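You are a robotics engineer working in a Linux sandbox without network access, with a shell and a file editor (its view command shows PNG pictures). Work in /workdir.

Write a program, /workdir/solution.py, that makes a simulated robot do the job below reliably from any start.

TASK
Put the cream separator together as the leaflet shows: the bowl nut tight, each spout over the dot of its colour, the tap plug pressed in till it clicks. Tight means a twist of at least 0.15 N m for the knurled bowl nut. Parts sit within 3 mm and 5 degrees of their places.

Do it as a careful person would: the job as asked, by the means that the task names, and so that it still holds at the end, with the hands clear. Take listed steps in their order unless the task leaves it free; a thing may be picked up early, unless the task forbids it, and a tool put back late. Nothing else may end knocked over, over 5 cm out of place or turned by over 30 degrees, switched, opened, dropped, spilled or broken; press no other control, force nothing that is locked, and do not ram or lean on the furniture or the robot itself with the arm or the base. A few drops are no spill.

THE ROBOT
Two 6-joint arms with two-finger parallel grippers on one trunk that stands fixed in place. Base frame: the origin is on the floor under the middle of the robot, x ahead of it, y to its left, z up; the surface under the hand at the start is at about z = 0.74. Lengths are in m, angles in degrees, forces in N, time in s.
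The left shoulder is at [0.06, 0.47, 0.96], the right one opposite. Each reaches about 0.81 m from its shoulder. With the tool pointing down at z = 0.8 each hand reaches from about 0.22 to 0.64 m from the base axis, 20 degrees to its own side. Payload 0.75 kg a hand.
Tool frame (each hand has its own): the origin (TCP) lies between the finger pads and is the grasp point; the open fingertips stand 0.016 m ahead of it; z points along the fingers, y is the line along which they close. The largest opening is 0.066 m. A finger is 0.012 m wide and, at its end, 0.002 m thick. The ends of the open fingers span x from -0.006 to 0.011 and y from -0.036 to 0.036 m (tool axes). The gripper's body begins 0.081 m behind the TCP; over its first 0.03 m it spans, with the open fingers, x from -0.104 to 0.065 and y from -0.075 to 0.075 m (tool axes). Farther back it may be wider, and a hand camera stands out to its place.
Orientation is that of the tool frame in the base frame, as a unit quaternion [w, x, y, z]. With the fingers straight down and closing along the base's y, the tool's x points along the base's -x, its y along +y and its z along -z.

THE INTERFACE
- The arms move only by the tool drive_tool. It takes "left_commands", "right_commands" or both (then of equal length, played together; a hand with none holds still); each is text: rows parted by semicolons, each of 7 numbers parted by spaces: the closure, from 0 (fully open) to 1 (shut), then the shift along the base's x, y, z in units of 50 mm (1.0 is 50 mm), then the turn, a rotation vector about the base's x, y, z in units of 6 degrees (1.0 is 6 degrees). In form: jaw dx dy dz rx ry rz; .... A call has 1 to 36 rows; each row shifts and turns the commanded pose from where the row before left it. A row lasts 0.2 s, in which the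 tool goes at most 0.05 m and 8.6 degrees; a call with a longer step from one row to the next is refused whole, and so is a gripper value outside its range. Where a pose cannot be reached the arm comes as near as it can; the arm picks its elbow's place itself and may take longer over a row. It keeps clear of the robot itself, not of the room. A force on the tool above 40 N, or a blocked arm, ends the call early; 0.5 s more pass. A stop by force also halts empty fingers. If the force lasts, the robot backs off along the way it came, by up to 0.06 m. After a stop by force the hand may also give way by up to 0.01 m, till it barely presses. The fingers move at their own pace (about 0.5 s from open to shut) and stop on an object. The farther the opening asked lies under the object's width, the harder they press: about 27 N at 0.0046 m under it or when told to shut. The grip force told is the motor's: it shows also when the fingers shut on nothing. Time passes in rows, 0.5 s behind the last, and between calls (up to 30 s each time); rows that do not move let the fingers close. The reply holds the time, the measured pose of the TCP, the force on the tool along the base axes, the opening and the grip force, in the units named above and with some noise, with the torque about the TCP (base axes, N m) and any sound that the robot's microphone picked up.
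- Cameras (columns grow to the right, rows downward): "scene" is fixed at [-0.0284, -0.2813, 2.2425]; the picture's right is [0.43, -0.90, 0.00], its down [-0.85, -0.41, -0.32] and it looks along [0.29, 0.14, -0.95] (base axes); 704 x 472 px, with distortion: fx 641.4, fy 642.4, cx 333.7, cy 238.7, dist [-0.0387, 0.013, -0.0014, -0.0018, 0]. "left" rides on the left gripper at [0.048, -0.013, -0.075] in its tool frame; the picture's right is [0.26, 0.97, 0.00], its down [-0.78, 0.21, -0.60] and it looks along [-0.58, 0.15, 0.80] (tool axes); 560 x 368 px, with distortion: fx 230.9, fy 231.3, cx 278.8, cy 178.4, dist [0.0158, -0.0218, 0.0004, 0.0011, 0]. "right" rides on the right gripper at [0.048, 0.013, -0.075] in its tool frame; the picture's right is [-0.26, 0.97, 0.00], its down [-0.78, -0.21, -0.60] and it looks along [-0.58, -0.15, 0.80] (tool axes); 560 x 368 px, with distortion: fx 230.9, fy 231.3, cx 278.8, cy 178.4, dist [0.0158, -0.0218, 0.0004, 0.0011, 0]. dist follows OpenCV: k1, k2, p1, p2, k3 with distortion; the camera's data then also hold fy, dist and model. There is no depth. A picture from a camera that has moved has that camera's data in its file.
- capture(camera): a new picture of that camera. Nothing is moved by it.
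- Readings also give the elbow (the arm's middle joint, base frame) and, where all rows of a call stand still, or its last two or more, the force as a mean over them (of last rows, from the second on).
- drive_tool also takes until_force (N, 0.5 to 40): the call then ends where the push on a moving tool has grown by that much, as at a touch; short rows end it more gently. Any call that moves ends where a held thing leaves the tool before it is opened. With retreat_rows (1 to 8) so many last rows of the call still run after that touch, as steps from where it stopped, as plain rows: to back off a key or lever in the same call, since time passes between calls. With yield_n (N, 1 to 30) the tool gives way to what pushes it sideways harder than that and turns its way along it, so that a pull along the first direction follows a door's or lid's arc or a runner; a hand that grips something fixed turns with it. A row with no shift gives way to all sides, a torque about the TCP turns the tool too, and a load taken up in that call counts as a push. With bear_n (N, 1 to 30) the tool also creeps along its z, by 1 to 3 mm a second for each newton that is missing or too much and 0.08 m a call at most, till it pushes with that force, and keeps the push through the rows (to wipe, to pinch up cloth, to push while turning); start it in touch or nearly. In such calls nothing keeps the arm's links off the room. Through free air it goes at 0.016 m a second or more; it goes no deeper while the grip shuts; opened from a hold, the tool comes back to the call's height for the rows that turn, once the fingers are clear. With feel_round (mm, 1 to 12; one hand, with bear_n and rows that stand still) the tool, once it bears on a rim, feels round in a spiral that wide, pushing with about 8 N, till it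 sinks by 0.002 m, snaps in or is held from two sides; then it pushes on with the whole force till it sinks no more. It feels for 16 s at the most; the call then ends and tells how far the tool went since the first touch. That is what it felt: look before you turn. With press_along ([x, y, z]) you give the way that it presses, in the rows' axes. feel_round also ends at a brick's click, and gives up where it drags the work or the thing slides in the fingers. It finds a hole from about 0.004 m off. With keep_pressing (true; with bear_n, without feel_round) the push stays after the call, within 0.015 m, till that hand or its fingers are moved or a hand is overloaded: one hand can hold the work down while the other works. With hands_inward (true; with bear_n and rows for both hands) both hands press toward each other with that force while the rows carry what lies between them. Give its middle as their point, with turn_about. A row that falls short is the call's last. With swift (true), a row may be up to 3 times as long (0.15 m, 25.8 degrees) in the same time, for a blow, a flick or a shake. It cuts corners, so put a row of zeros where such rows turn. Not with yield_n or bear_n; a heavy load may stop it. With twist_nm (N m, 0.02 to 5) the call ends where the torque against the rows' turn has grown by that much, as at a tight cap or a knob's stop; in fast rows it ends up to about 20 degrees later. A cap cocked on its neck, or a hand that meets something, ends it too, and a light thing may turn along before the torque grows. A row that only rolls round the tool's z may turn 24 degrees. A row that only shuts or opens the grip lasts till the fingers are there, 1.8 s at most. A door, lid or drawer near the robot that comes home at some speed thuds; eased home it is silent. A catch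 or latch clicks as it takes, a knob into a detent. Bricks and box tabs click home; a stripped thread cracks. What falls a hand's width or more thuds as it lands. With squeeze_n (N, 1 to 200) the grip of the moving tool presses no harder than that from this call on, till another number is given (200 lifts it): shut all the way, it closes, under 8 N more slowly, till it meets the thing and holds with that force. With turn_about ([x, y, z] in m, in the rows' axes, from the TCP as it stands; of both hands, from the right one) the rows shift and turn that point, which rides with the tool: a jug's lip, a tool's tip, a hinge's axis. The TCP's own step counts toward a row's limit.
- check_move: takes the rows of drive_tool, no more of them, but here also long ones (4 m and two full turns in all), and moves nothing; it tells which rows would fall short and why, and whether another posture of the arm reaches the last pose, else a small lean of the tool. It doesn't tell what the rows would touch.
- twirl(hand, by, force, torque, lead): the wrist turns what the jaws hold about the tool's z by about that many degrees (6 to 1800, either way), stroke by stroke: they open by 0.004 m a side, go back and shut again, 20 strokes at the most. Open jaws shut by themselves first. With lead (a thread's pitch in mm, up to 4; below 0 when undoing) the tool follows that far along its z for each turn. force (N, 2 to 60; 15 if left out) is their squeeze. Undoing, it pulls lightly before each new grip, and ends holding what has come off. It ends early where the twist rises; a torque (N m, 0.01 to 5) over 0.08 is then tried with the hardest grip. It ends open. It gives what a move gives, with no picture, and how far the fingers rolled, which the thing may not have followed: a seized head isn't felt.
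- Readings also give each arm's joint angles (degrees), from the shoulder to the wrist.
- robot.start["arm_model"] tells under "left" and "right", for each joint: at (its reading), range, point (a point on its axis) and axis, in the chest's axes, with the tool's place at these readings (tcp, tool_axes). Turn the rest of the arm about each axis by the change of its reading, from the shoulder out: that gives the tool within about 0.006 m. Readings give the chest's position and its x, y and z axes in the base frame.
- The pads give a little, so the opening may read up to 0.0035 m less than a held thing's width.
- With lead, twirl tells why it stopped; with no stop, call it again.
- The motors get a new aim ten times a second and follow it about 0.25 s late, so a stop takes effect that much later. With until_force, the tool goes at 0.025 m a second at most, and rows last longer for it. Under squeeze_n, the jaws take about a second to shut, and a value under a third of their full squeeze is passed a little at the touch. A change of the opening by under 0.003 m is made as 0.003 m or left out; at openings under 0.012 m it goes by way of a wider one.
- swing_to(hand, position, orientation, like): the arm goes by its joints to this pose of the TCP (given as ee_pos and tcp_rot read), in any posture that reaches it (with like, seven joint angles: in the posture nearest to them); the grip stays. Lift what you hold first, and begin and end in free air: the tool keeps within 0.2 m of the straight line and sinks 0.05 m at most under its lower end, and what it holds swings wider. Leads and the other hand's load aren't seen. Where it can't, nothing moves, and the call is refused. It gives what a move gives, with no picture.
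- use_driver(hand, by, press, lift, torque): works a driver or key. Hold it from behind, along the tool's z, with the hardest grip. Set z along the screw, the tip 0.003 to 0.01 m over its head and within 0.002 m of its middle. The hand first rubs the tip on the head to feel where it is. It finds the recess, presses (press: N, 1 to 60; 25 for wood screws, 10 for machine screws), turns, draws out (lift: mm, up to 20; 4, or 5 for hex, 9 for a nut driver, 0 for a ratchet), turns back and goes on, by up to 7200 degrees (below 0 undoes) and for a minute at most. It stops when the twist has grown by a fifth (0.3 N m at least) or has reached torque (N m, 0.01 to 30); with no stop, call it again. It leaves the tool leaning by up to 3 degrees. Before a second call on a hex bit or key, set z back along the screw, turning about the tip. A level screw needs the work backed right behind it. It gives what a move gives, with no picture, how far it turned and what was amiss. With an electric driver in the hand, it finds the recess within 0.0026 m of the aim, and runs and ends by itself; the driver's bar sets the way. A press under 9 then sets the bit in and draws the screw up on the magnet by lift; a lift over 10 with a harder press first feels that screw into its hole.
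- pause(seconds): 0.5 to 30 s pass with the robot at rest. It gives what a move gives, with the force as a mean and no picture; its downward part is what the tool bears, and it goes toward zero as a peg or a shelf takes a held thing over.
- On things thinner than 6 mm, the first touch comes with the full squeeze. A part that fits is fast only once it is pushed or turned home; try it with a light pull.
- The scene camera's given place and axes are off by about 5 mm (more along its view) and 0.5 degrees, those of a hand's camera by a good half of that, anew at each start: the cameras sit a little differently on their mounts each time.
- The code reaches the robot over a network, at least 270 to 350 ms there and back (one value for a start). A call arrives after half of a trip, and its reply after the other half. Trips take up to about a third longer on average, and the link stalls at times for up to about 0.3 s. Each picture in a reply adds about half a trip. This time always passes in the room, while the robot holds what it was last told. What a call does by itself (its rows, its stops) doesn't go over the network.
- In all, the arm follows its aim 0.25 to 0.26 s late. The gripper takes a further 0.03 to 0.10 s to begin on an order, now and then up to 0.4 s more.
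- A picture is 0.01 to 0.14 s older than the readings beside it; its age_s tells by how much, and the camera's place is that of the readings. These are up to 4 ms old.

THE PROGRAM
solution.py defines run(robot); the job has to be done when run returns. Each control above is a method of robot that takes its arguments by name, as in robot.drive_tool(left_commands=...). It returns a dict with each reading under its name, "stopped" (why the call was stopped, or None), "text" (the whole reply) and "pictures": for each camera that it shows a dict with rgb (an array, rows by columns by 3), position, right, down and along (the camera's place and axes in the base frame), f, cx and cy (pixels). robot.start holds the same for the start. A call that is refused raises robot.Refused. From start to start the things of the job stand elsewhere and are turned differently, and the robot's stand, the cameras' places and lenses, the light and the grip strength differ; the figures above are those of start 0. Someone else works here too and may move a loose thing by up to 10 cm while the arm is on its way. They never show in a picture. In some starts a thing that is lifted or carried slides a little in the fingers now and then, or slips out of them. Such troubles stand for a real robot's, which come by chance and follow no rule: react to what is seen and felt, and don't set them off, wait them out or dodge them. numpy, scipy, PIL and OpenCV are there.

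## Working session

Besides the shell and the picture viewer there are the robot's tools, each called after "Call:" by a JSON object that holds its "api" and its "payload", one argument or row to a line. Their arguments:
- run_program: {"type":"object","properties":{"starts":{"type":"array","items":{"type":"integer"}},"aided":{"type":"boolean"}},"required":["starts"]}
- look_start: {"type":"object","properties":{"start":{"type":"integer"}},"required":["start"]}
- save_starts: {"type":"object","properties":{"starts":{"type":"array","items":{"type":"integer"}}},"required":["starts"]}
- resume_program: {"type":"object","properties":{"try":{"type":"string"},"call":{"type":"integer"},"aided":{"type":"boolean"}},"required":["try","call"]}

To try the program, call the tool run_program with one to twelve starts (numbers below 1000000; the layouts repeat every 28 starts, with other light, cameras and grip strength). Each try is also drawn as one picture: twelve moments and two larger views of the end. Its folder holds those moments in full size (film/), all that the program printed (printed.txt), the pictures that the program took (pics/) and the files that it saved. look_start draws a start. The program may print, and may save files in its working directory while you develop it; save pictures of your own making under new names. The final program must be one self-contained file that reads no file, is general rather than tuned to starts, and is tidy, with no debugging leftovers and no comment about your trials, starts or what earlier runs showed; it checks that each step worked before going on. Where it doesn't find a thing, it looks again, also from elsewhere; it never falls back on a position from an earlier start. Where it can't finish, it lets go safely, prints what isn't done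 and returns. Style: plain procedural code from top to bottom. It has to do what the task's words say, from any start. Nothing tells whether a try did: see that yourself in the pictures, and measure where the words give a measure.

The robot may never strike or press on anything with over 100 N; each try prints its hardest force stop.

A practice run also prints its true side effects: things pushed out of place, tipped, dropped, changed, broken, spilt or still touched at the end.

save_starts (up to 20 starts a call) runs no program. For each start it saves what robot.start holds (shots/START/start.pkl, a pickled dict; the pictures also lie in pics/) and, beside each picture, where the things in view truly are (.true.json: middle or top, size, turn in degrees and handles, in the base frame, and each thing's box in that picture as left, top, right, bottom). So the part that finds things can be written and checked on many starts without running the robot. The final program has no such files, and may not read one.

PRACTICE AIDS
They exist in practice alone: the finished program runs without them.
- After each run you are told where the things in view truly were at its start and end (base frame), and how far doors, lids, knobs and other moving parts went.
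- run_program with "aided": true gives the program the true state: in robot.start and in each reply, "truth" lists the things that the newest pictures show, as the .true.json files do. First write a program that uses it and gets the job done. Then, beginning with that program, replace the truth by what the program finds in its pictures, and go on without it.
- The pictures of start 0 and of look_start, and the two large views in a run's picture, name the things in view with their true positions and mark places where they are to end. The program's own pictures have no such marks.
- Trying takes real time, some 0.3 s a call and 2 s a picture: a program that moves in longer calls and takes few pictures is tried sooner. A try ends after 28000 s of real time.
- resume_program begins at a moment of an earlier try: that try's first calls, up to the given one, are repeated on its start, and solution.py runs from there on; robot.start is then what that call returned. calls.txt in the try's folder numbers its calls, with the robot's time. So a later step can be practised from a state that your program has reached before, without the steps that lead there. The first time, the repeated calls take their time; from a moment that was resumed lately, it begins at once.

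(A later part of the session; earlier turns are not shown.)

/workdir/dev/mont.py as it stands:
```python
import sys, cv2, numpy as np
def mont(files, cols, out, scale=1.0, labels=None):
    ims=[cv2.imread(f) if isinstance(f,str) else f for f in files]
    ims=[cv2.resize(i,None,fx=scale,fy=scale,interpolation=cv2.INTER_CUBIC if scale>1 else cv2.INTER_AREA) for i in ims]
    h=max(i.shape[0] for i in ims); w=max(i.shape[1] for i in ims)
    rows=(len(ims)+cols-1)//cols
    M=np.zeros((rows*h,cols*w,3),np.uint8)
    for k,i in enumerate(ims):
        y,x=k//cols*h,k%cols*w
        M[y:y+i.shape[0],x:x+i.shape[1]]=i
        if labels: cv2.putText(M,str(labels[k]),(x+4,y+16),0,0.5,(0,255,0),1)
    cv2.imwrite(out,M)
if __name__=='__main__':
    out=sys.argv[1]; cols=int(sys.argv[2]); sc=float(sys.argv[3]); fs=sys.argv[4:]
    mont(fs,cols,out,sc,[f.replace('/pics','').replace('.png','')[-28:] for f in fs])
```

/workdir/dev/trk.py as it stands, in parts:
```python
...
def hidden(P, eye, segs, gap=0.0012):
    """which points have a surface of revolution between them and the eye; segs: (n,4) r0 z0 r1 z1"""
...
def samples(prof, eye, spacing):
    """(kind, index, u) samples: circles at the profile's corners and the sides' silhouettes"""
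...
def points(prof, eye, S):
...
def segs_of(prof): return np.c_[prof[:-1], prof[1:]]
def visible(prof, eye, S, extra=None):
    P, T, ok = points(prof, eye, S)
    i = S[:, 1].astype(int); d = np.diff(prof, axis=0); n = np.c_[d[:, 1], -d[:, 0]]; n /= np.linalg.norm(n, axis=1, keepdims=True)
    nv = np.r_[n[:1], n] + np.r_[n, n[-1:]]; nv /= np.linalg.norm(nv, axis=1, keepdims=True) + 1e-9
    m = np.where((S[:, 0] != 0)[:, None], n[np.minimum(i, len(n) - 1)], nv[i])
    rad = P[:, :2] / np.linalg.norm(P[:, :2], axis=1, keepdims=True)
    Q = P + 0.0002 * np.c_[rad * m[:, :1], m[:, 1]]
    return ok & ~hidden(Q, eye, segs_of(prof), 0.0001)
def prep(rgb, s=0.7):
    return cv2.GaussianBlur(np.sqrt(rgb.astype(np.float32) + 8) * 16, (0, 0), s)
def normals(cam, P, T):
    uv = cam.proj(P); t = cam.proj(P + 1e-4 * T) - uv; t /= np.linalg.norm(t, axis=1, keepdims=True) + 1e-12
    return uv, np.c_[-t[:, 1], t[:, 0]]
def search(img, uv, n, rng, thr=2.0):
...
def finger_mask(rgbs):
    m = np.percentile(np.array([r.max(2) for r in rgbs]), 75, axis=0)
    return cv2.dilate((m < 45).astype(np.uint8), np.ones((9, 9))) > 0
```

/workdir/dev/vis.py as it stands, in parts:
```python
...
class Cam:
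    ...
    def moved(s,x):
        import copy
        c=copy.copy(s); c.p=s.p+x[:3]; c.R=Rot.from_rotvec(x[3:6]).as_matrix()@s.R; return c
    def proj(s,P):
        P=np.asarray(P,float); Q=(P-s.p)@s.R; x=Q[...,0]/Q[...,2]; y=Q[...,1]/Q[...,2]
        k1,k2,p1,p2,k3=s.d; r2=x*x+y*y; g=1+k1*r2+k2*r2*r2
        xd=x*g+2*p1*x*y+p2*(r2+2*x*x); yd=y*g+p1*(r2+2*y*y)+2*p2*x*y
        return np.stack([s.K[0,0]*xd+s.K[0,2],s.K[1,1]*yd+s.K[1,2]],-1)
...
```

View /workdir/tmp/m.png

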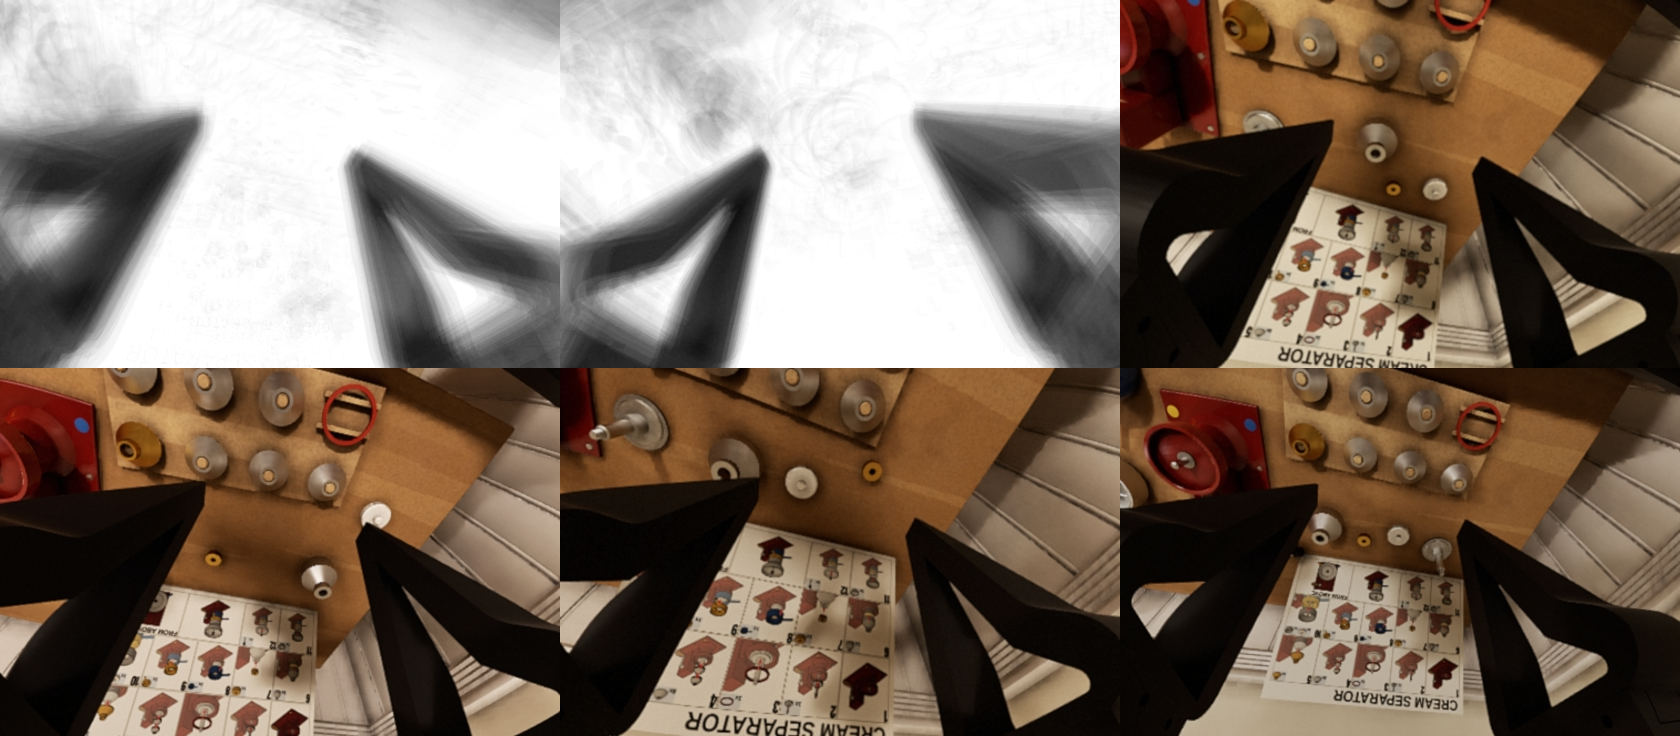

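```bash
cd /workdir; cat > dev/ba.py <<'E'
import sys; sys.path.insert(0,'dev')
from trk import *
from mont import mont
from scipy.sparse import lil_matrix
def P_(l): return np.array(l,float)/1000
PR={'disc':P_([(30,0),(14,24),(8.7,24)]),
'brass':P_([(30,0),(14,24),(12,24),(12,34),(8.7,34)]),
'ring':P_([(30,0),(35,0),(35,5),(30,5),(30,0)]),
'hood':P_([(35,0),(35,28),(15.5,56),(15.5,66),(7.5,66)]),
'nut':P_([(14.5,0),(14.5,13),(4.5,13)]),
'float':P_([(25,0),(25,10),(6,10),(6,26),(0,26)]),
'base':P_([(35,0),(35,3),(29.5,3),(29.5,8),(12.5,8),(12.5,26),(8.3,26),(8.3,72),(5,74),(5,87),(0,87)]),
'chamber':P_([(52,0),(52,46),(47,46)]),
'tank':P_([(45,0),(80,55),(80,80),(76,80)]),
}
NM={'cone disc':'disc','brass top disc':'brass','sealing ring':'ring','bowl hood':'hood','knurled bowl nut':'nut','milk float':'float','bowl base':'base','float chamber':'chamber','milk tank':'tank'}
def load(run,sel=None):
    L=pickle.load(open(f'runs/{run}/log.pkl','rb')); V=[]
    for i,(t,c,r) in enumerate(L):
        if c=='scene' or (sel and i not in sel): continue
        cam=Cam(r['pictures'][c]); cam.hand=c; cam.tag=t; cam.i=i; cam.img=prep(cam.rgb)
        cam.objs=[(NM[t['name']],np.r_[t['centre'][:2],t['foot_top_z'][0]]) for t in r.get('truth',[]) if t['name'] in NM]
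        V.append(cam)
    for h in ('left','right'):
        A=[v.rgb for v in V if v.hand==h]
        if A:
            m=finger_mask(A)
            for v in V:
                if v.hand==h: v.mask=m
    return V
def inview(cam,P):
    z=(P-cam.p)@cam.R; uv=cam.proj(P); H,W=cam.mask.shape
    ok=(z[:,2]>0.01)&(np.abs(z[:,0]/z[:,2])<1.4)&(np.abs(z[:,1]/z[:,2])<1)&(uv[:,0]>4)&(uv[:,1]>4)&(uv[:,0]<W-5)&(uv[:,1]<H-5)
    k=np.where(ok)[0]; ok[k]=~cam.mask[uv[k,1].astype(int),uv[k,0].astype(int)]
    return ok
def obj_samples(cam,name,o,px=4):
    eye=cam.p-o; d=np.linalg.norm(eye); pr=PR[name]
    S=samples(pr,eye,px*d/231); S=S[visible(pr,eye,S)]
    P,T,_=points(pr,eye,S); ok=inview(cam,P+o)
    return S[ok],P[ok]+o,T[ok]
def allpts(cam,px=4,dmax=0.45):
    A=[obj_samples(cam,n,o,px)[1:] for n,o in cam.objs if np.linalg.norm(cam.p-o)<dmax]
    return np.concatenate([a[0] for a in A]),np.concatenate([a[1] for a in A])
def grads(img,s):
    b=cv2.GaussianBlur(img,(0,0),s); gx=cv2.Sobel(b,-1,1,0)/8; gy=cv2.Sobel(b,-1,0,1)/8
    J=np.stack([(gx*gx).sum(2)-(gy*gy).sum(2),2*(gx*gy).sum(2)],-1); m=np.linalg.norm(J,axis=2,keepdims=True)
    return J/(m+30)
def coarse(cam):
    P,T=allpts(cam,6); uv,n=normals(cam,P,T); n2=np.c_[n[:,0]**2-n[:,1]**2,2*n[:,0]*n[:,1]]
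    J=grads(cam.img,1.6); J[cam.mask]=0; best=(-1e9,None)
    piv=cam.p+cam.R@np.array([0,-0.006,0.089])
    for st,rg,c0 in ((1.0,7,None),(0.4,1.2,1)):
        g=np.arange(-rg,rg+.01,st); X=np.radians(np.stack(np.meshgrid(g,g,g),-1).reshape(-1,3))
        if c0: X=X+best[1]
        Rm=Rot.from_rotvec(X).as_matrix()
        Q=np.einsum('nj,kji->kni',P-piv,Rm)+piv
        U=cam.proj(Q).astype(np.float32)
        sc=(cv2.remap(J,U[...,0],U[...,1],cv2.INTER_LINEAR)*n2).sum(2).mean(1)
        best=(sc.max(),X[sc.argmax()])
    R=Rot.from_rotvec(best[1]).as_matrix()
    cam.p=piv+R@(cam.p-piv); cam.R=R@cam.R
    return best[0]
def refine(cam,rngs=(8,6,4,3,2,2)):
    for rng in rngs:
        P,T=allpts(cam); uv,n=normals(cam,P,T); off,g=search(cam.img,uv,n,rng); k=g>0; q=(uv+off[:,None]*n)[k]
        s=least_squares(lambda x:np.r_[((cam.moved(x).proj(P[k])-q)*n[k]).sum(1),x[:3]/0.01,x[3:]/0.03],np.zeros(6),loss='cauchy',f_scale=rng/5)
        c=cam.moved(s.x); cam.p,cam.R=c.p,c.R
    return np.median(np.abs(s.fun)),k.sum(),len(k)
def err(cam):
    cy=-0.013 if cam.hand=='left' else 0.013
    Rc=np.array([[0.26*-np.sign(cy),0.97,0],[-0.78,0.21*-np.sign(cy),-0.6],[-0.58,0.15*-np.sign(cy),0.8]]).T
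    t=Rc.T@-np.array([0.048,cy,-0.075])
    return (cam.p+cam.R@t-cam.p0-cam.R0@t)*1000,np.degrees(Rot.from_matrix(cam.R@cam.R0.T).as_rotvec())
def draw(cam,s=2,pts=None):
    im=cv2.resize(cam.rgb[...,::-1],None,fx=s,fy=s,interpolation=cv2.INTER_CUBIC)
    P=allpts(cam,3,0.6)[0] if pts is None else pts
    for u in cam.proj(P): cv2.circle(im,(int(round((u[0]+.5)*s-.5)),int(round((u[1]+.5)*s-.5))),0 if s<2 else 1,(0,255,0),-1)
    return cv2.rotate(im,cv2.ROTATE_180)
if __name__=='__main__':
    V=load('005_start0',range(41))
    for v in V:
        sc=coarse(v); e=refine(v); print(v.i,v.hand,v.tag[:2],round(sc,2),np.round(e,2),*[x.round(1) for x in err(v)])
    pickle.dump(V,open('tmp/V.pkl','wb'))
    mont([draw(V[i]) for i in (2,4,9,14)],2,'tmp/m.png',0.85)
E
time python3 dev/ba.py
```

```text
0 left ('disc', 0) 0.47 [  0.49 495.   526.  ] [ 6.5 -1.3 -0.8] [-0.3  2.8  6.3]
1 left ('disc', -15) 0.42 [  0.61 520.   577.  ] [ 5.  -1.3 -1. ] [0.5 1.7 6.2]
2 left ('disc', 10) 0.34 [  0.58 466.   539.  ] [ 4.5 -1.8 -1.2] [-0.4  2.1  7.4]
3 left ('brass', 0) 0.49 [  0.44 214.   234.  ] [ 6.7 -3.4 -0.8] [0.4 3.  6.1]
4 left ('brass', 10) 0.4 [  0.58 213.   254.  ] [ 3.7 -0.5 -1.8] [-1.   1.5  7.1]
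5 left ('base', 10) 0.44 [  0.45 261.   274.  ] [ 5.4  1.7 -1.1] [-1.8  2.6  5.8]
6 left ('base', 40) 0.45 [  0.49 262.   274.  ] [8.7 5.9 0.9] [-3.7  4.1  5.2]
7 left ('hood', 0) 0.68 [  0.32 192.   194.  ] [ 6.7 -1.3 -1.1] [-1.   2.4  6.1]
8 left ('hood', -15) 0.53 [  0.17 163.   164.  ] [ 5.  -0.3 -1.5] [0.1 1.7 5.5]
9 left ('hood', 10) 0.44 [  0.32 184.   194.  ] [ 6.5  0.  -0.8] [-1.3  2.7  6.8]
10 left ('nut', 0) 0.51 [  0.34 189.   195.  ] [ 4.9 -0.5  1.7] [-1.3  1.6  6.1]
11 left ('nut', 10) 0.59 [  0.25 120.   125.  ] [4.  1.8 0.5] [-2.   1.4  7.1]
12 left ('ring', 0) 0.53 [  0.5 574.  590. ] [ 2.9  0.2 -2. ] [-1.8  1.7  6.7]
13 left ('ring', -15) 0.52 [  0.57 662.   681.  ] [ 2.7 -1.  -2.7] [-0.2  0.8  6.9]
14 left ('ring', 10) 0.45 [  0.41 616.   650.  ] [ 4.6  0.  -1.9] [-2.   2.   7.3]
15 left ('float', 0) 0.47 [  0.44 375.   387.  ] [ 4.9 -2.6 -0.9] [-1.4  1.5  6.8]
16 left ('float', -15) 0.39 [  0.6 272.  307. ] [ 0.5 -1.7 -1.7] [-0.8 -1.3  7.2]
17 left ('float', 10) 0.42 [  0.41 326.   339.  ] [ 4.8  0.5 -3.2] [-2.6  1.4  7.4]
18 left ('stand', 30) 0.67 [ 0.46 40.   41.  ] [-5.9  4.4 15.9] [ 2.9  8.2 -0.8]
19 right ('stand', 0) 0.49 [  0.53 214.   218.  ] [-3.4 -6.9  1.2] [-1.   0.1  3.4]
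20 right ('stand', 10) 0.35 [  0.53 302.   309.  ] [ 0.1 -3.8 -0.6] [-2.1  0.9  3.5]
21 right ('stand', 40) 0.41 [  0.49 211.   216.  ] [ 0.7 -0.9 -2.8] [-3.4  0.5  3.1]
22 right ('tap', 0) 0.42 [  0.5 214.  228. ] [-0.8 -4.7 -1. ] [-2.2 -0.   3.6]
23 right ('tap', -20) 0.43 [  0.72 222.   229.  ] [ 0.7 -4.3  2.4] [-1.3  1.5  2.9]
24 right ('tap', 10) 0.39 [  0.54 205.   214.  ] [-1.6 -6.3 -0.3] [-2.1 -0.1  3.4]
25 right ('skim', 0) 0.65 [  0.16 202.   233.  ] [ 1.3 -1.8  2. ] [-1.6  1.5  3.2]
26 right ('skim', -20) 0.54 [  0.41 149.   177.  ] [-0.8 -2.8  6.3] [-1.3  2.2  3.8]
27 right ('skim', 10) 0.45 [  0.44 122.   143.  ] [ 0.8 -2.8  1.7] [-2.4  1.6  4. ]
28 right ('cream', 0) 0.68 [  0.35 231.   249.  ] [ 4.4 -1.5 10. ] [-1.2  3.7  3.9]
29 right ('cream', -20) 0.65 [  0.19 266.   291.  ] [ 1.1 -0.2  4.1] [0.2 2.4 3.3]
30 right ('cream', 10) 0.63 [  0.34 249.   267.  ] [-1.3  0.6 -1. ] [-1.3  1.5  3.5]
31 right ('chamber', 0) 0.83 [  0.27 239.   240.  ] [3.6 2.7 1.4] [-2.2  3.1  2.7]
32 right ('chamber', -20) 0.72 [  0.24 266.   291.  ] [ 2.9  5.6 -0.2] [-3.4  3.3  2.6]
33 right ('chamber', 10) 0.67 [  0.3 304.  341. ] [-1.5  1.6 -0.3] [-2.5  1.5  3.2]
34 right ('tank', 0) 0.79 [  0.13 209.   213.  ] [-1.8  2.1  0.5] [-0.3  1.5  3.5]
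35 right ('tank', -20) 0.69 [  0.18 227.   235.  ] [-3.5  0.8  4.2] [1.2 0.1 2.9]
36 right ('tank', 10) 0.76 [  0.17 229.   232.  ] [-0.3  2.4 -0.7] [-0.6  2.1  3.6]
37 right ('grip', 0) 0.38 [ 0.38 35.   37.  ] [ -4.  -12.5  -7.2] [ 2.4  4.1 -2.6]
38 right ('grip', -45) 0.43 [ 0.27 54.   56.  ] [  1.3 -14.   -8.8] [ 2.3 -0.2  3.8]
39 right ('grip', -90) 0.38 [ 0.54 44.   44.  ] [-13.3 -14.6  -4.7] [ 2.2  2.  -2.5]
40 right ('grip', -90) 0.4 [ 0.36 59.   61.  ] [  0.3 -16.1 -11.1] [ 2.9 -0.4  3.7]
real	0m6.839s
user	0m6.323s
sys	0m0.807s
```

View /workdir/tmp/m.png

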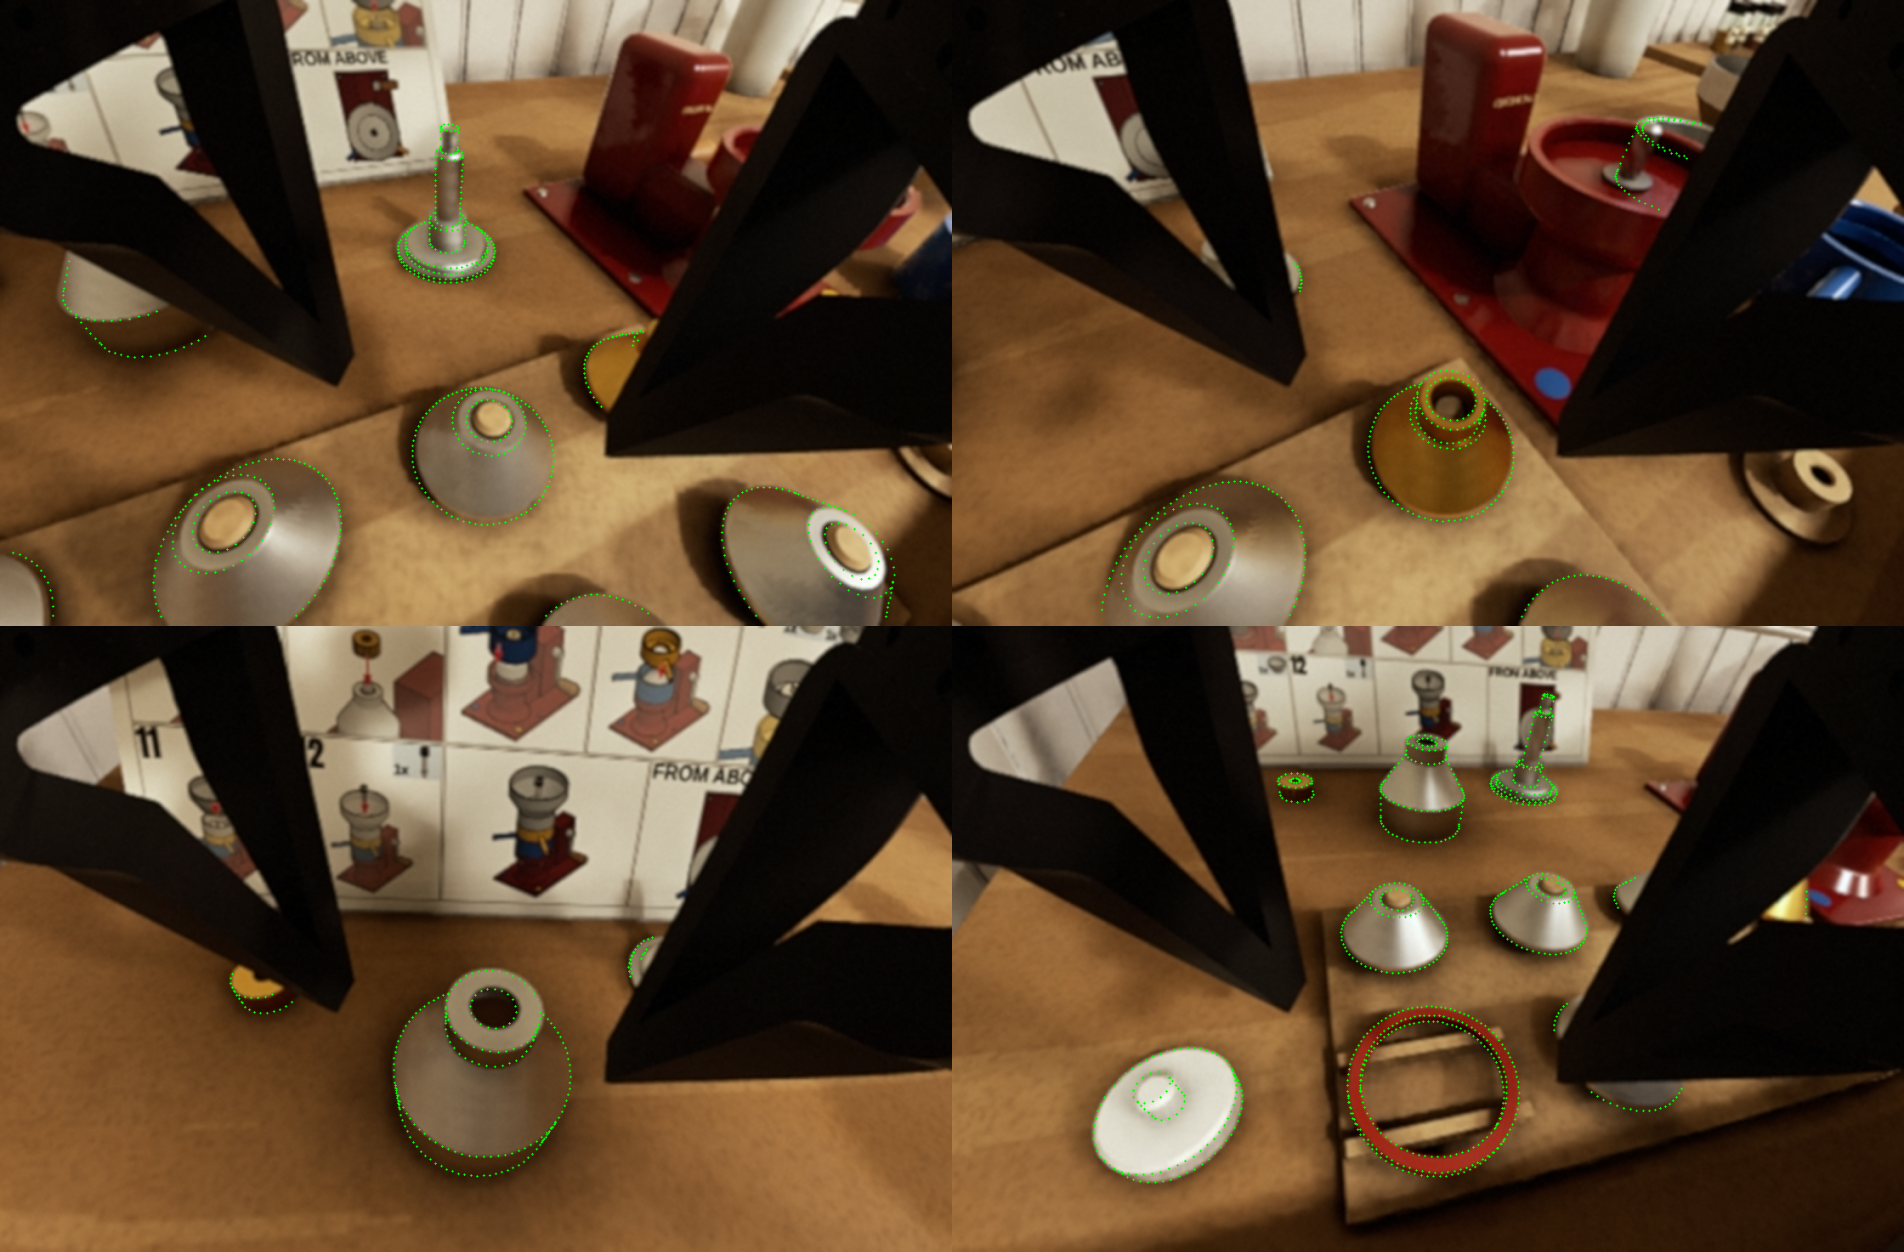

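```bash
cd /workdir; cat > dev/rect.py <<'E'
import sys; sys.path.insert(0,'dev')
from ba import *
def rect(cam,o,R=70,z0=-10,z1=130,s=4,gain=1.0):
    d=np.array(o[:2])-cam.p[:2]; d/=np.linalg.norm(d); e=np.array([d[1],-d[0],0])
    r,z=np.meshgrid(np.arange(-R*s,R*s)/s/1000,np.arange(z1*s,z0*s,-1)/s/1000)
    P=np.array(o)+r[...,None]*e+z[...,None]*np.array([0,0,1.]); U=cam.proj(P).astype(np.float32)
    im=cv2.remap(np.ascontiguousarray((255*(cam.rgb[...,::-1]/255.)**(1/gain)).astype(np.uint8)),U[...,0],U[...,1],cv2.INTER_CUBIC)
    for zz in range(int(np.ceil(z0/10))*10,z1,10):
        for rr in range(-(R//10)*10,R,10): cv2.circle(im,((rr+R)*s,(z1-zz)*s),1,(0,255,0) if rr else (255,255,0),-1)
        cv2.putText(im,str(zz),(0,(z1-zz)*s+4),0,0.4,(0,255,255),1)
    return im
def tri(obs):
    A=0;b=0
    for c,uv in obs:
        d=c.ray(np.array(uv,float)); d/=np.linalg.norm(d); M=np.eye(3)-np.outer(d,d); A=A+M; b=b+M@c.p
    return np.linalg.solve(A,b)
if __name__=='__main__':
    V=pickle.load(open('tmp/V.pkl','rb'))
    f=lambda x,y,ox,oy,sc:(559-(x*sc-ox)/0.9,367-(y*sc-oy)/0.9)
    sc=2016/1933
    o=tri([(V[19],f(1680,1523,1512,1324,sc)),(V[21],f(714,1813,504,1655,sc)),(V[20],f(226,1812,0,1655,sc)),(V[3],f(1769,131,1512,0,sc)),(V[4],f(354,385,0,331,sc))]); print(o)
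    o[2]=0.74
    mont([rect(V[21],o,gain=1.5),rect(V[4],o,gain=1.5),rect(V[25],o,gain=1.5),rect(V[30],[.469,-.316,.74],gain=1.2),rect(V[28],[.479,-.492,.74],R=90,s=3),rect(V[6],[.517,.075,.74],R=45,z1=95,s=6)],3,'tmp/m.png',1)
E
python3 dev/rect.py
```

```text
[ 0.4049 -0.1004  0.8486]
```

View /workdir/tmp/m.png

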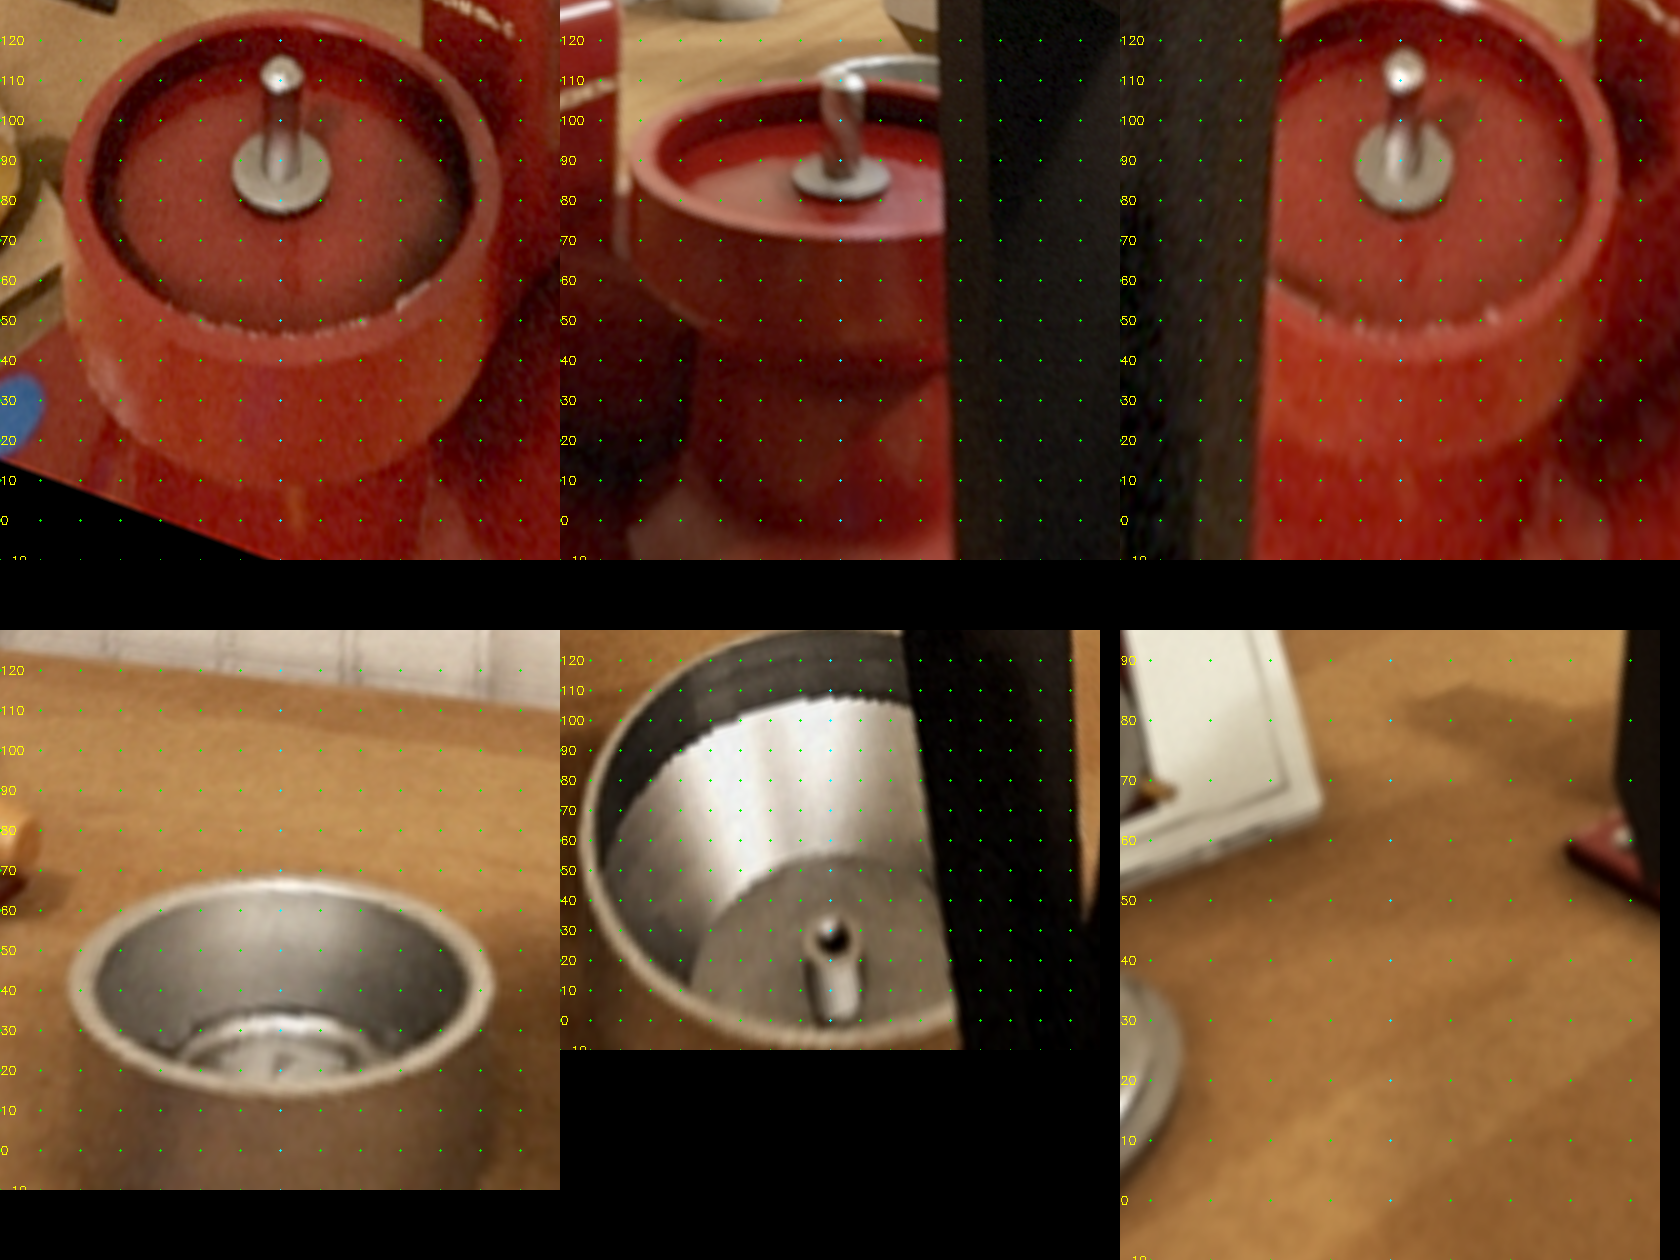

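```bash
cd /workdir; cat > dev/ba2.py <<'E'
import sys; sys.path.insert(0,'dev')
from ba import *
import ba
# parametric profiles: names in tuples are parameters (mm)
SPEC={
'disc':([('R',0),('R','e'),('r','H'),('h','H')],dict(R=30,e=1.5,r=13.5,H=24.3,h=8.5)),
'brass':([('R',0),('R','e'),('r','H'),('r','T'),('h','T')],dict(R=30,e=1.5,r=12,H=24.3,T=34.3,h=8.5)),
'ring':([('r',0),('R',0),('R','H'),('r','H'),('r',0)],dict(r=30,R=35,H=5)),
'hood':([('R',0),('R','a'),('r','b'),('r','H'),('h','H')],dict(R=35,a=28,r=15,b=56,H=66,h=7.5)),
'nut':([('R',0),('R','H'),('h','H')],dict(R=14.5,H=13,h=4.5)),
'float':([('R',0),('R','a'),('r','a'),('r','H'),(0,'H')],dict(R=25,a=10,r=6,H=26)),
'base':([('R',0),('R','a'),('p','a'),('p','b'),('c','b'),('c','d'),('t','d'),('t','e'),('s','f'),('s','H'),(0,'H')],dict(R=35,a=3,p=29.5,b=8,c=12.5,d=26,t=8,e=72,s=5,f=75,H=87)),
'chamber':([('R',0),('R','H'),('r','H'),('r','f'),('a','f'),('a','g'),('b','g'),('b','f'),('h','f')],dict(R=52,H=46,r=46.5,f=10,a=30,g=16,b=27,h=3.5)),
'tank':([('b',0),('R','a'),('R','H'),('r','H'),('r','c'),('d','f'),('s','f'),('s','g'),('h','g')],dict(b=48,R=80,a=52,H=80,r=76,c=54,d=44,f=10,s=9,g=32,h=5.5)),
'stand':([('F',8),('c','g'),('c','a'),('R','b'),('R','H'),('r','H'),('r','f'),('w','f'),('w','W'),('s','W'),('s','T'),(0,'U')],dict(F=46,c=36,g=22,a=55,R=52,b=64,H=90,r=46.5,f=78,w=12,W=87,s=5,T=108,U=112)),
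'skim':([('R',0),('R','H'),('r','H'),('r','f')],dict(R=52,H=58,r=46.5,f=45)),
'cream':([('R',0),('R','H'),('r','H'),('r','f'),('a','f'),('a','g'),('b','g'),('b',0)],dict(R=52,H=42,r=46.5,f=10,a=24,g=26,b=21)),
'holder':([('R',0),('R','a'),('r','a'),('r','H'),('h','H')],dict(R=24,a=4,r=12,H=20,h=5.5)),
'plate':(None,dict(x0=-65,x1=135,y=80,z=8,dx=-44,dy=62,dr=9)),
}
PAR={n:dict(s[1]) for n,s in SPEC.items()}
def prof(n,par): return np.array([[par[v] if isinstance(v,str) else v for v in pt] for pt in SPEC[n][0]],float)/1000
def plate_pts(par,S):
    x0,x1,y,z=[par[k]/1000 for k in ('x0','x1','y','z')]
    C=np.array([[x0,-y,z],[x1,-y,z],[x1,y,z],[x0,y,z],[x0,-y,z]]); i=S[:,1].astype(int); u=S[:,2:3]; line=(S[:,0]==0)[:,None]
    d=C[i+1]-C[i]; a=S[:,2]
    D=np.c_[par['dx']/1000+par['dr']/1000*np.cos(a),S[:,0]*par['dy']/1000+par['dr']/1000*np.sin(a),np.full(len(a),z+0.0003)]
    return np.where(line,C[i]+u*d,D),np.where(line,d/np.linalg.norm(d,axis=1,keepdims=True),np.c_[-np.sin(a),np.cos(a),0*a])
def geo(n,par,eye,S):
    return plate_pts(par,S) if n=='plate' else points(prof(n,par),eye,S)[:2]
def samp(cam,n,o,px=4):
    eye=cam.p-o; d=np.linalg.norm(eye)
    if n=='plate':
        S=np.array([(0,i,u) for i in (0,2,3) for u in np.linspace(.03,.97,30)]+[(s,0,a) for s in (1,-1) for a in np.arange(14)*2*np.pi/14])
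        P,T=plate_pts(PAR[n],S); ok=~hidden(P,eye,segs_of(prof('stand',PAR['stand'])))&~hidden(P-[0.1,0,0],eye-[0.1,0,0],np.array([[.04,0,.04,.14],[.04,.14,0,.14]]))
    else:
        pr=prof(n,PAR[n]); S=samples(pr,eye,px*d/231); S=S[visible(pr,eye,S)]; P,T,ok=points(pr,eye,S)
    ok&=inview(cam,P+o)
    for m,o2 in cam.objs:
        if m not in (n,'plate') and np.linalg.norm(o2-o)>0.01 and np.linalg.norm(o2-o)<0.3: ok&=~hidden(P+o-o2,cam.p-o2,segs_of(prof(m,PAR[m])))
    return S[ok],P[ok]+o,T[ok]
def allp(cam,px=3,dmax=0.6):
    A=[samp(cam,n,o,px)[1:] for n,o in cam.objs if np.linalg.norm(cam.p-o)<dmax]
    return np.concatenate([a[0] for a in A]),np.concatenate([a[1] for a in A])
def adjust(V,rngs,free=None,dmax=0.42,psig=3.0):
    O={}
    for v in V:
        v.keys=[(n if n!='plate' else 'stand',tuple(np.round(o0,3))) for (n,o),o0 in zip(v.objs,v.o0)]
        for k,(n,o) in zip(v.keys,v.objs): O.setdefault(k,o.copy())
    ok=list(O); pk=[(n,k) for n in PAR for k in PAR[n] if free is None or n in free]
    nv=6*len(V); no=3*len(ok); N=nv+no+len(pk)
    for rng in rngs:
        obs=[]
        for vi,v in enumerate(V):
            v.objs=[(n,O[k]) for k,(n,o) in zip(v.keys,v.objs)]
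            for k,(n,o) in zip(v.keys,v.objs):
                if np.linalg.norm(v.p-o)>dmax: continue
                S,P,T=samp(v,n,o)
                if len(S)<8: continue
                uv,nn=normals(v,P,T); off,g=search(v.img,uv,nn,rng); m=g>0
                if m.sum()>5: obs.append((vi,k,n,S[m],(uv+off[:,None]*nn)[m],nn[m],np.minimum(g[m]/8,1)))
        for it in range(3):
            A=np.zeros((N,N)); b=np.zeros(N); R=[]
            for vi,k,n,S,q,nn,w in obs:
                v=V[vi]; o=O[k]; par=PAR[n]
                f=lambda c,o,par,P=None:((c.proj((geo(n,par,v.p-o,S)[0] if P is None else P)+o)-q)*nn).sum(1)
                P=geo(n,par,v.p-o,S)[0]; r=f(v,o,par,P); J=[];I=[]
                for j in range(6): J.append((f(v.moved(np.eye(6)[j]*1e-5),o,par,P)-r)/1e-5); I.append(6*vi+j)
                for j in range(3): J.append(-J[j]); I.append(nv+3*ok.index(k)+j)
                for key in par:
                    if (n,key) in pk: J.append((f(v,o,{**par,key:par[key]+0.01})-r)/0.01); I.append(nv+no+pk.index((n,key)))
                J=np.array(J).T; W=w/(1+(r/(0.15*rng+0.2))**2); I=np.array(I)
                A[np.ix_(I,I)]+=J.T@(J*W[:,None]); b[I]-=J.T@(W*r); R+=list(r)
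            d=np.r_[np.tile([1e4]*3+[1e3]*3,len(V)),np.zeros(no),np.full(len(pk),1/psig**2)]
            for j,k in enumerate(ok):
                sg=np.array([0.0004,0.0004,0.0004 if k[0] in ('disc','brass','ring') else 0.00005]) if k[0] not in ('stand','skim','cream','holder') else np.array([.02,.02,0.00005])
                d[nv+3*j:nv+3*j+3]=4/sg**2; b[nv+3*j:nv+3*j+3]-=4*(O[k]-np.array(k[1]))/sg**2
            for j,(n,key) in enumerate(pk): b[nv+no+j]-=(PAR[n][key]-SPEC[n][1][key])/psig**2
            x=np.linalg.solve(A+np.diag(d),b)
            for vi,v in enumerate(V): c=v.moved(x[6*vi:6*vi+6]); v.p,v.R=c.p,c.R
            for j,k in enumerate(ok): O[k]=O[k]+x[nv+3*j:nv+3*j+3]
            for j,(n,key) in enumerate(pk): PAR[n][key]+=x[nv+no+j]
        print(rng,len(R),np.median(np.abs(R)).round(3))
    for v in V: v.objs=[(n,O[k]) for k,(n,o) in zip(v.keys,v.objs)]
    return O
if __name__=='__main__':
    V=pickle.load(open('tmp/V.pkl','rb'))[:37]
    V[18].p,V[18].R=V[18].p0+[.006,0,0],Rot.from_rotvec(np.radians([-1,3,6.3])).as_matrix()@V[18].R0
    off=lambda a:-0.032*np.array([np.cos(np.radians(a)),np.sin(np.radians(a)),0])
    ho=V[24].hit(np.array([559-224/.9,367-281/.9]),0.76); ho[2]=0.74; print(ho)
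    for v in V:
        v.objs+=[('stand',np.array([.405,-.1,.74])),('plate',np.array([.405,-.1,.74])),('skim',np.array([.311,-.238,.74])+off(91)),('cream',np.array([.275,-.442,.74])+off(-58)),('holder',ho)]
        v.o0=[o.copy() for n,o in v.objs]
    O=adjust(V,(6,5,4,3,3,2,2,2))
    for n in PAR: print(n,{k:round(float(x),1) for k,x in PAR[n].items()})
    for k in O: print(k[0],O[k],end='; ')
    for v in V: print(v.i,v.hand,v.tag[:2],*[x.round(1) for x in err(v)])
    pickle.dump((V,PAR),open('tmp/V2.pkl','wb'))
    mont([draw(V[i],pts=allp(V[i])[0]) for i in (20,24,27,30,33,36)],2,'tmp/m.png',0.85)
E
time python3 dev/ba2.py
```

```text
[ 0.2589 -0.1037  0.74  ]
6 19708 0.595
5 19859 0.447
4 19912 0.382
3 19769 0.34
3 19876 0.331
2 19429 0.308
2 19419 0.3
2 19449 0.293
disc {'R': 29.3, 'e': 0.2, 'r': 12.8, 'H': 22.8, 'h': 8.5}
brass {'R': 29.1, 'e': 0.1, 'r': 11.6, 'H': 22.0, 'T': 32.3, 'h': 8.1}
ring {'r': 29.6, 'R': 34.9, 'H': 3.9}
hood {'R': 35.3, 'a': 26.7, 'r': 16.2, 'b': 53.4, 'H': 64.9, 'h': 7.8}
nut {'R': 14.7, 'H': 12.1, 'h': 4.4}
float {'R': 25.1, 'a': 10.2, 'r': 6.7, 'H': 21.4}
base {'R': 35.1, 'a': 3.0, 'p': 27.8, 'b': 7.2, 'c': 13.0, 'd': 28.7, 't': 7.8, 'e': 70.7, 's': 4.7, 'f': 72.4, 'H': 84.9}
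chamber {'R': 52.2, 'H': 43.7, 'r': 46.7, 'f': 7.7, 'a': 30.2, 'g': 11.7, 'b': 27.8, 'h': 3.2}
tank {'b': 45.7, 'R': 80.0, 'a': 48.0, 'H': 77.9, 'r': 76.2, 'c': 48.5, 'd': 47.7, 'f': 9.1, 's': 9.9, 'g': 24.0, 'h': 5.1}
stand {'F': 50.9, 'c': 35.5, 'g': 20.8, 'a': 54.0, 'R': 51.9, 'b': 65.7, 'H': 94.1, 'r': 45.8, 'f': 73.9, 'w': 12.1, 'W': 86.1, 's': 4.9, 'T': 108.7, 'U': 112.9}
skim {'R': 52.2, 'H': 55.4, 'r': 45.5, 'f': 39.5}
cream {'R': 52.2, 'H': 39.6, 'r': 45.5, 'f': 14.4, 'a': 25.1, 'g': 18.7, 'b': 21.5}
holder {'R': 24.1, 'a': 2.1, 'r': 12.2, 'H': 17.2, 'h': 4.3}
plate {'x0': -61.4, 'x1': 135.0, 'y': 77.2, 'z': 4.8, 'dx': -43.1, 'dy': 62.4, 'dr': 9.4}
base [0.5171 0.0746 0.74  ]; ring [0.2779 0.3071 0.7578]; disc [0.2759 0.2172 0.7588]; disc [0.2732 0.1271 0.759 ]; disc [0.2709 0.037  0.7589]; disc [0.368  0.3049 0.7593]; disc [0.3657 0.2151 0.7594]; disc [0.3634 0.125  0.7591]; brass [0.3612 0.0349 0.759 ]; hood [0.5228 0.2502 0.74  ]; chamber [ 0.4688 -0.3161  0.74  ]; float [0.295 0.411 0.74 ]; tank [ 0.4791 -0.4919  0.74  ]; nut [0.579  0.3529 0.74  ]; stand [ 0.4046 -0.1005  0.74  ]; skim [ 0.3113 -0.2707  0.74  ]; cream [ 0.2582 -0.4157  0.74  ]; holder [ 0.2595 -0.1004  0.74  ]; base [0.58  0.122 0.74 ]; 0 left ('disc', 0) [ 4.4 -0.3 -1.6] [-0.7  2.4  6.2]
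1 left ('disc', -15) [ 3.8 -0.1 -1.5] [0.  1.3 6.1]
2 left ('disc', 10) [ 5.2  0.3 -1.9] [-1.1  2.5  6.8]
3 left ('brass', 0) [ 4.4  0.1 -0.8] [-0.5  2.4  5.8]
4 left ('brass', 10) [ 5.3  0.7 -1.6] [-1.1  2.8  6.6]
5 left ('base', 10) [ 6.2  1.1 -1.1] [-1.8  3.   6. ]
6 left ('base', 40) [ 9.5  4.9 -0.7] [-3.4  4.   5.6]
7 left ('hood', 0) [ 5.2  0.3 -0.9] [-1.5  2.1  6. ]
8 left ('hood', -15) [ 4.4  0.7 -1.2] [-0.4  1.5  5.4]
9 left ('hood', 10) [ 5.   1.1 -1.4] [-1.9  2.1  6.7]
10 left ('nut', 0) [ 5.1  0.7 -0.7] [-1.7  1.7  6.1]
11 left ('nut', 10) [ 4.8  1.9 -1.6] [-2.2  1.6  6.9]
12 left ('ring', 0) [ 3.1 -0.9 -3.2] [-1.4  1.8  6.6]
13 left ('ring', -15) [ 2.7 -1.3 -3.1] [0.  0.8 6.9]
14 left ('ring', 10) [ 4.7 -0.6 -3. ] [-1.6  2.   7.3]
15 left ('float', 0) [ 4.4 -3.6 -2.5] [-1.2  1.3  6.9]
16 left ('float', -15) [ 0.5 -1.8 -2.2] [-0.6 -1.2  7.1]
17 left ('float', 10) [ 4.9 -0.1 -3.1] [-2.2  1.4  7.4]
18 left ('stand', 30) [13.6 -2.9  0.8] [1.1 4.7 6.5]
19 right ('stand', 0) [-1.  -3.6 -0.7] [-1.6  0.8  3.2]
20 right ('stand', 10) [-1.2 -4.  -2.5] [-1.8  0.4  3.4]
21 right ('stand', 40) [-1.8 -2.4 -6.4] [-2.7 -0.4  3.1]
22 right ('tap', 0) [ 1.4 -5.3 -0.6] [-1.9  0.9  3.5]
23 right ('tap', -20) [ 0.9 -4.1  1.1] [-1.4  1.3  3.1]
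24 right ('tap', 10) [-0.9 -5.4 -2.3] [-2.  -0.   3.6]
25 right ('skim', 0) [-0.4 -3.9 -1.6] [-1.4  1.1  3.6]
26 right ('skim', -20) [ 0.2 -3.3  1. ] [-0.7  1.7  3.5]
27 right ('skim', 10) [-0.9 -3.8 -2.5] [-1.8  0.9  3.8]
28 right ('cream', 0) [-0.7 -1.4 -1.9] [-0.8  1.6  3.6]
29 right ('cream', -20) [ 0.5 -0.8  0.8] [0.1 2.  3.6]
30 right ('cream', 10) [-1.2 -0.9 -3. ] [-1.1  1.6  3.8]
31 right ('chamber', 0) [-1. -1. -1.] [-1.1  1.6  3.5]
32 right ('chamber', -20) [0.4 1.6 0.3] [-1.1  2.   3.1]
33 right ('chamber', 10) [-1.4 -0.6 -2.3] [-1.4  1.6  3.8]
34 right ('tank', 0) [-1.7  2.6 -1.6] [-0.4  1.5  3.5]
35 right ('tank', -20) [0.5 2.6 0.9] [0.7 1.7 3.2]
36 right ('tank', 10) [-0.9  2.9 -3.2] [-0.8  1.8  3.5]
real	0m9.897s
user	0m9.863s
sys	0m0.235s
```

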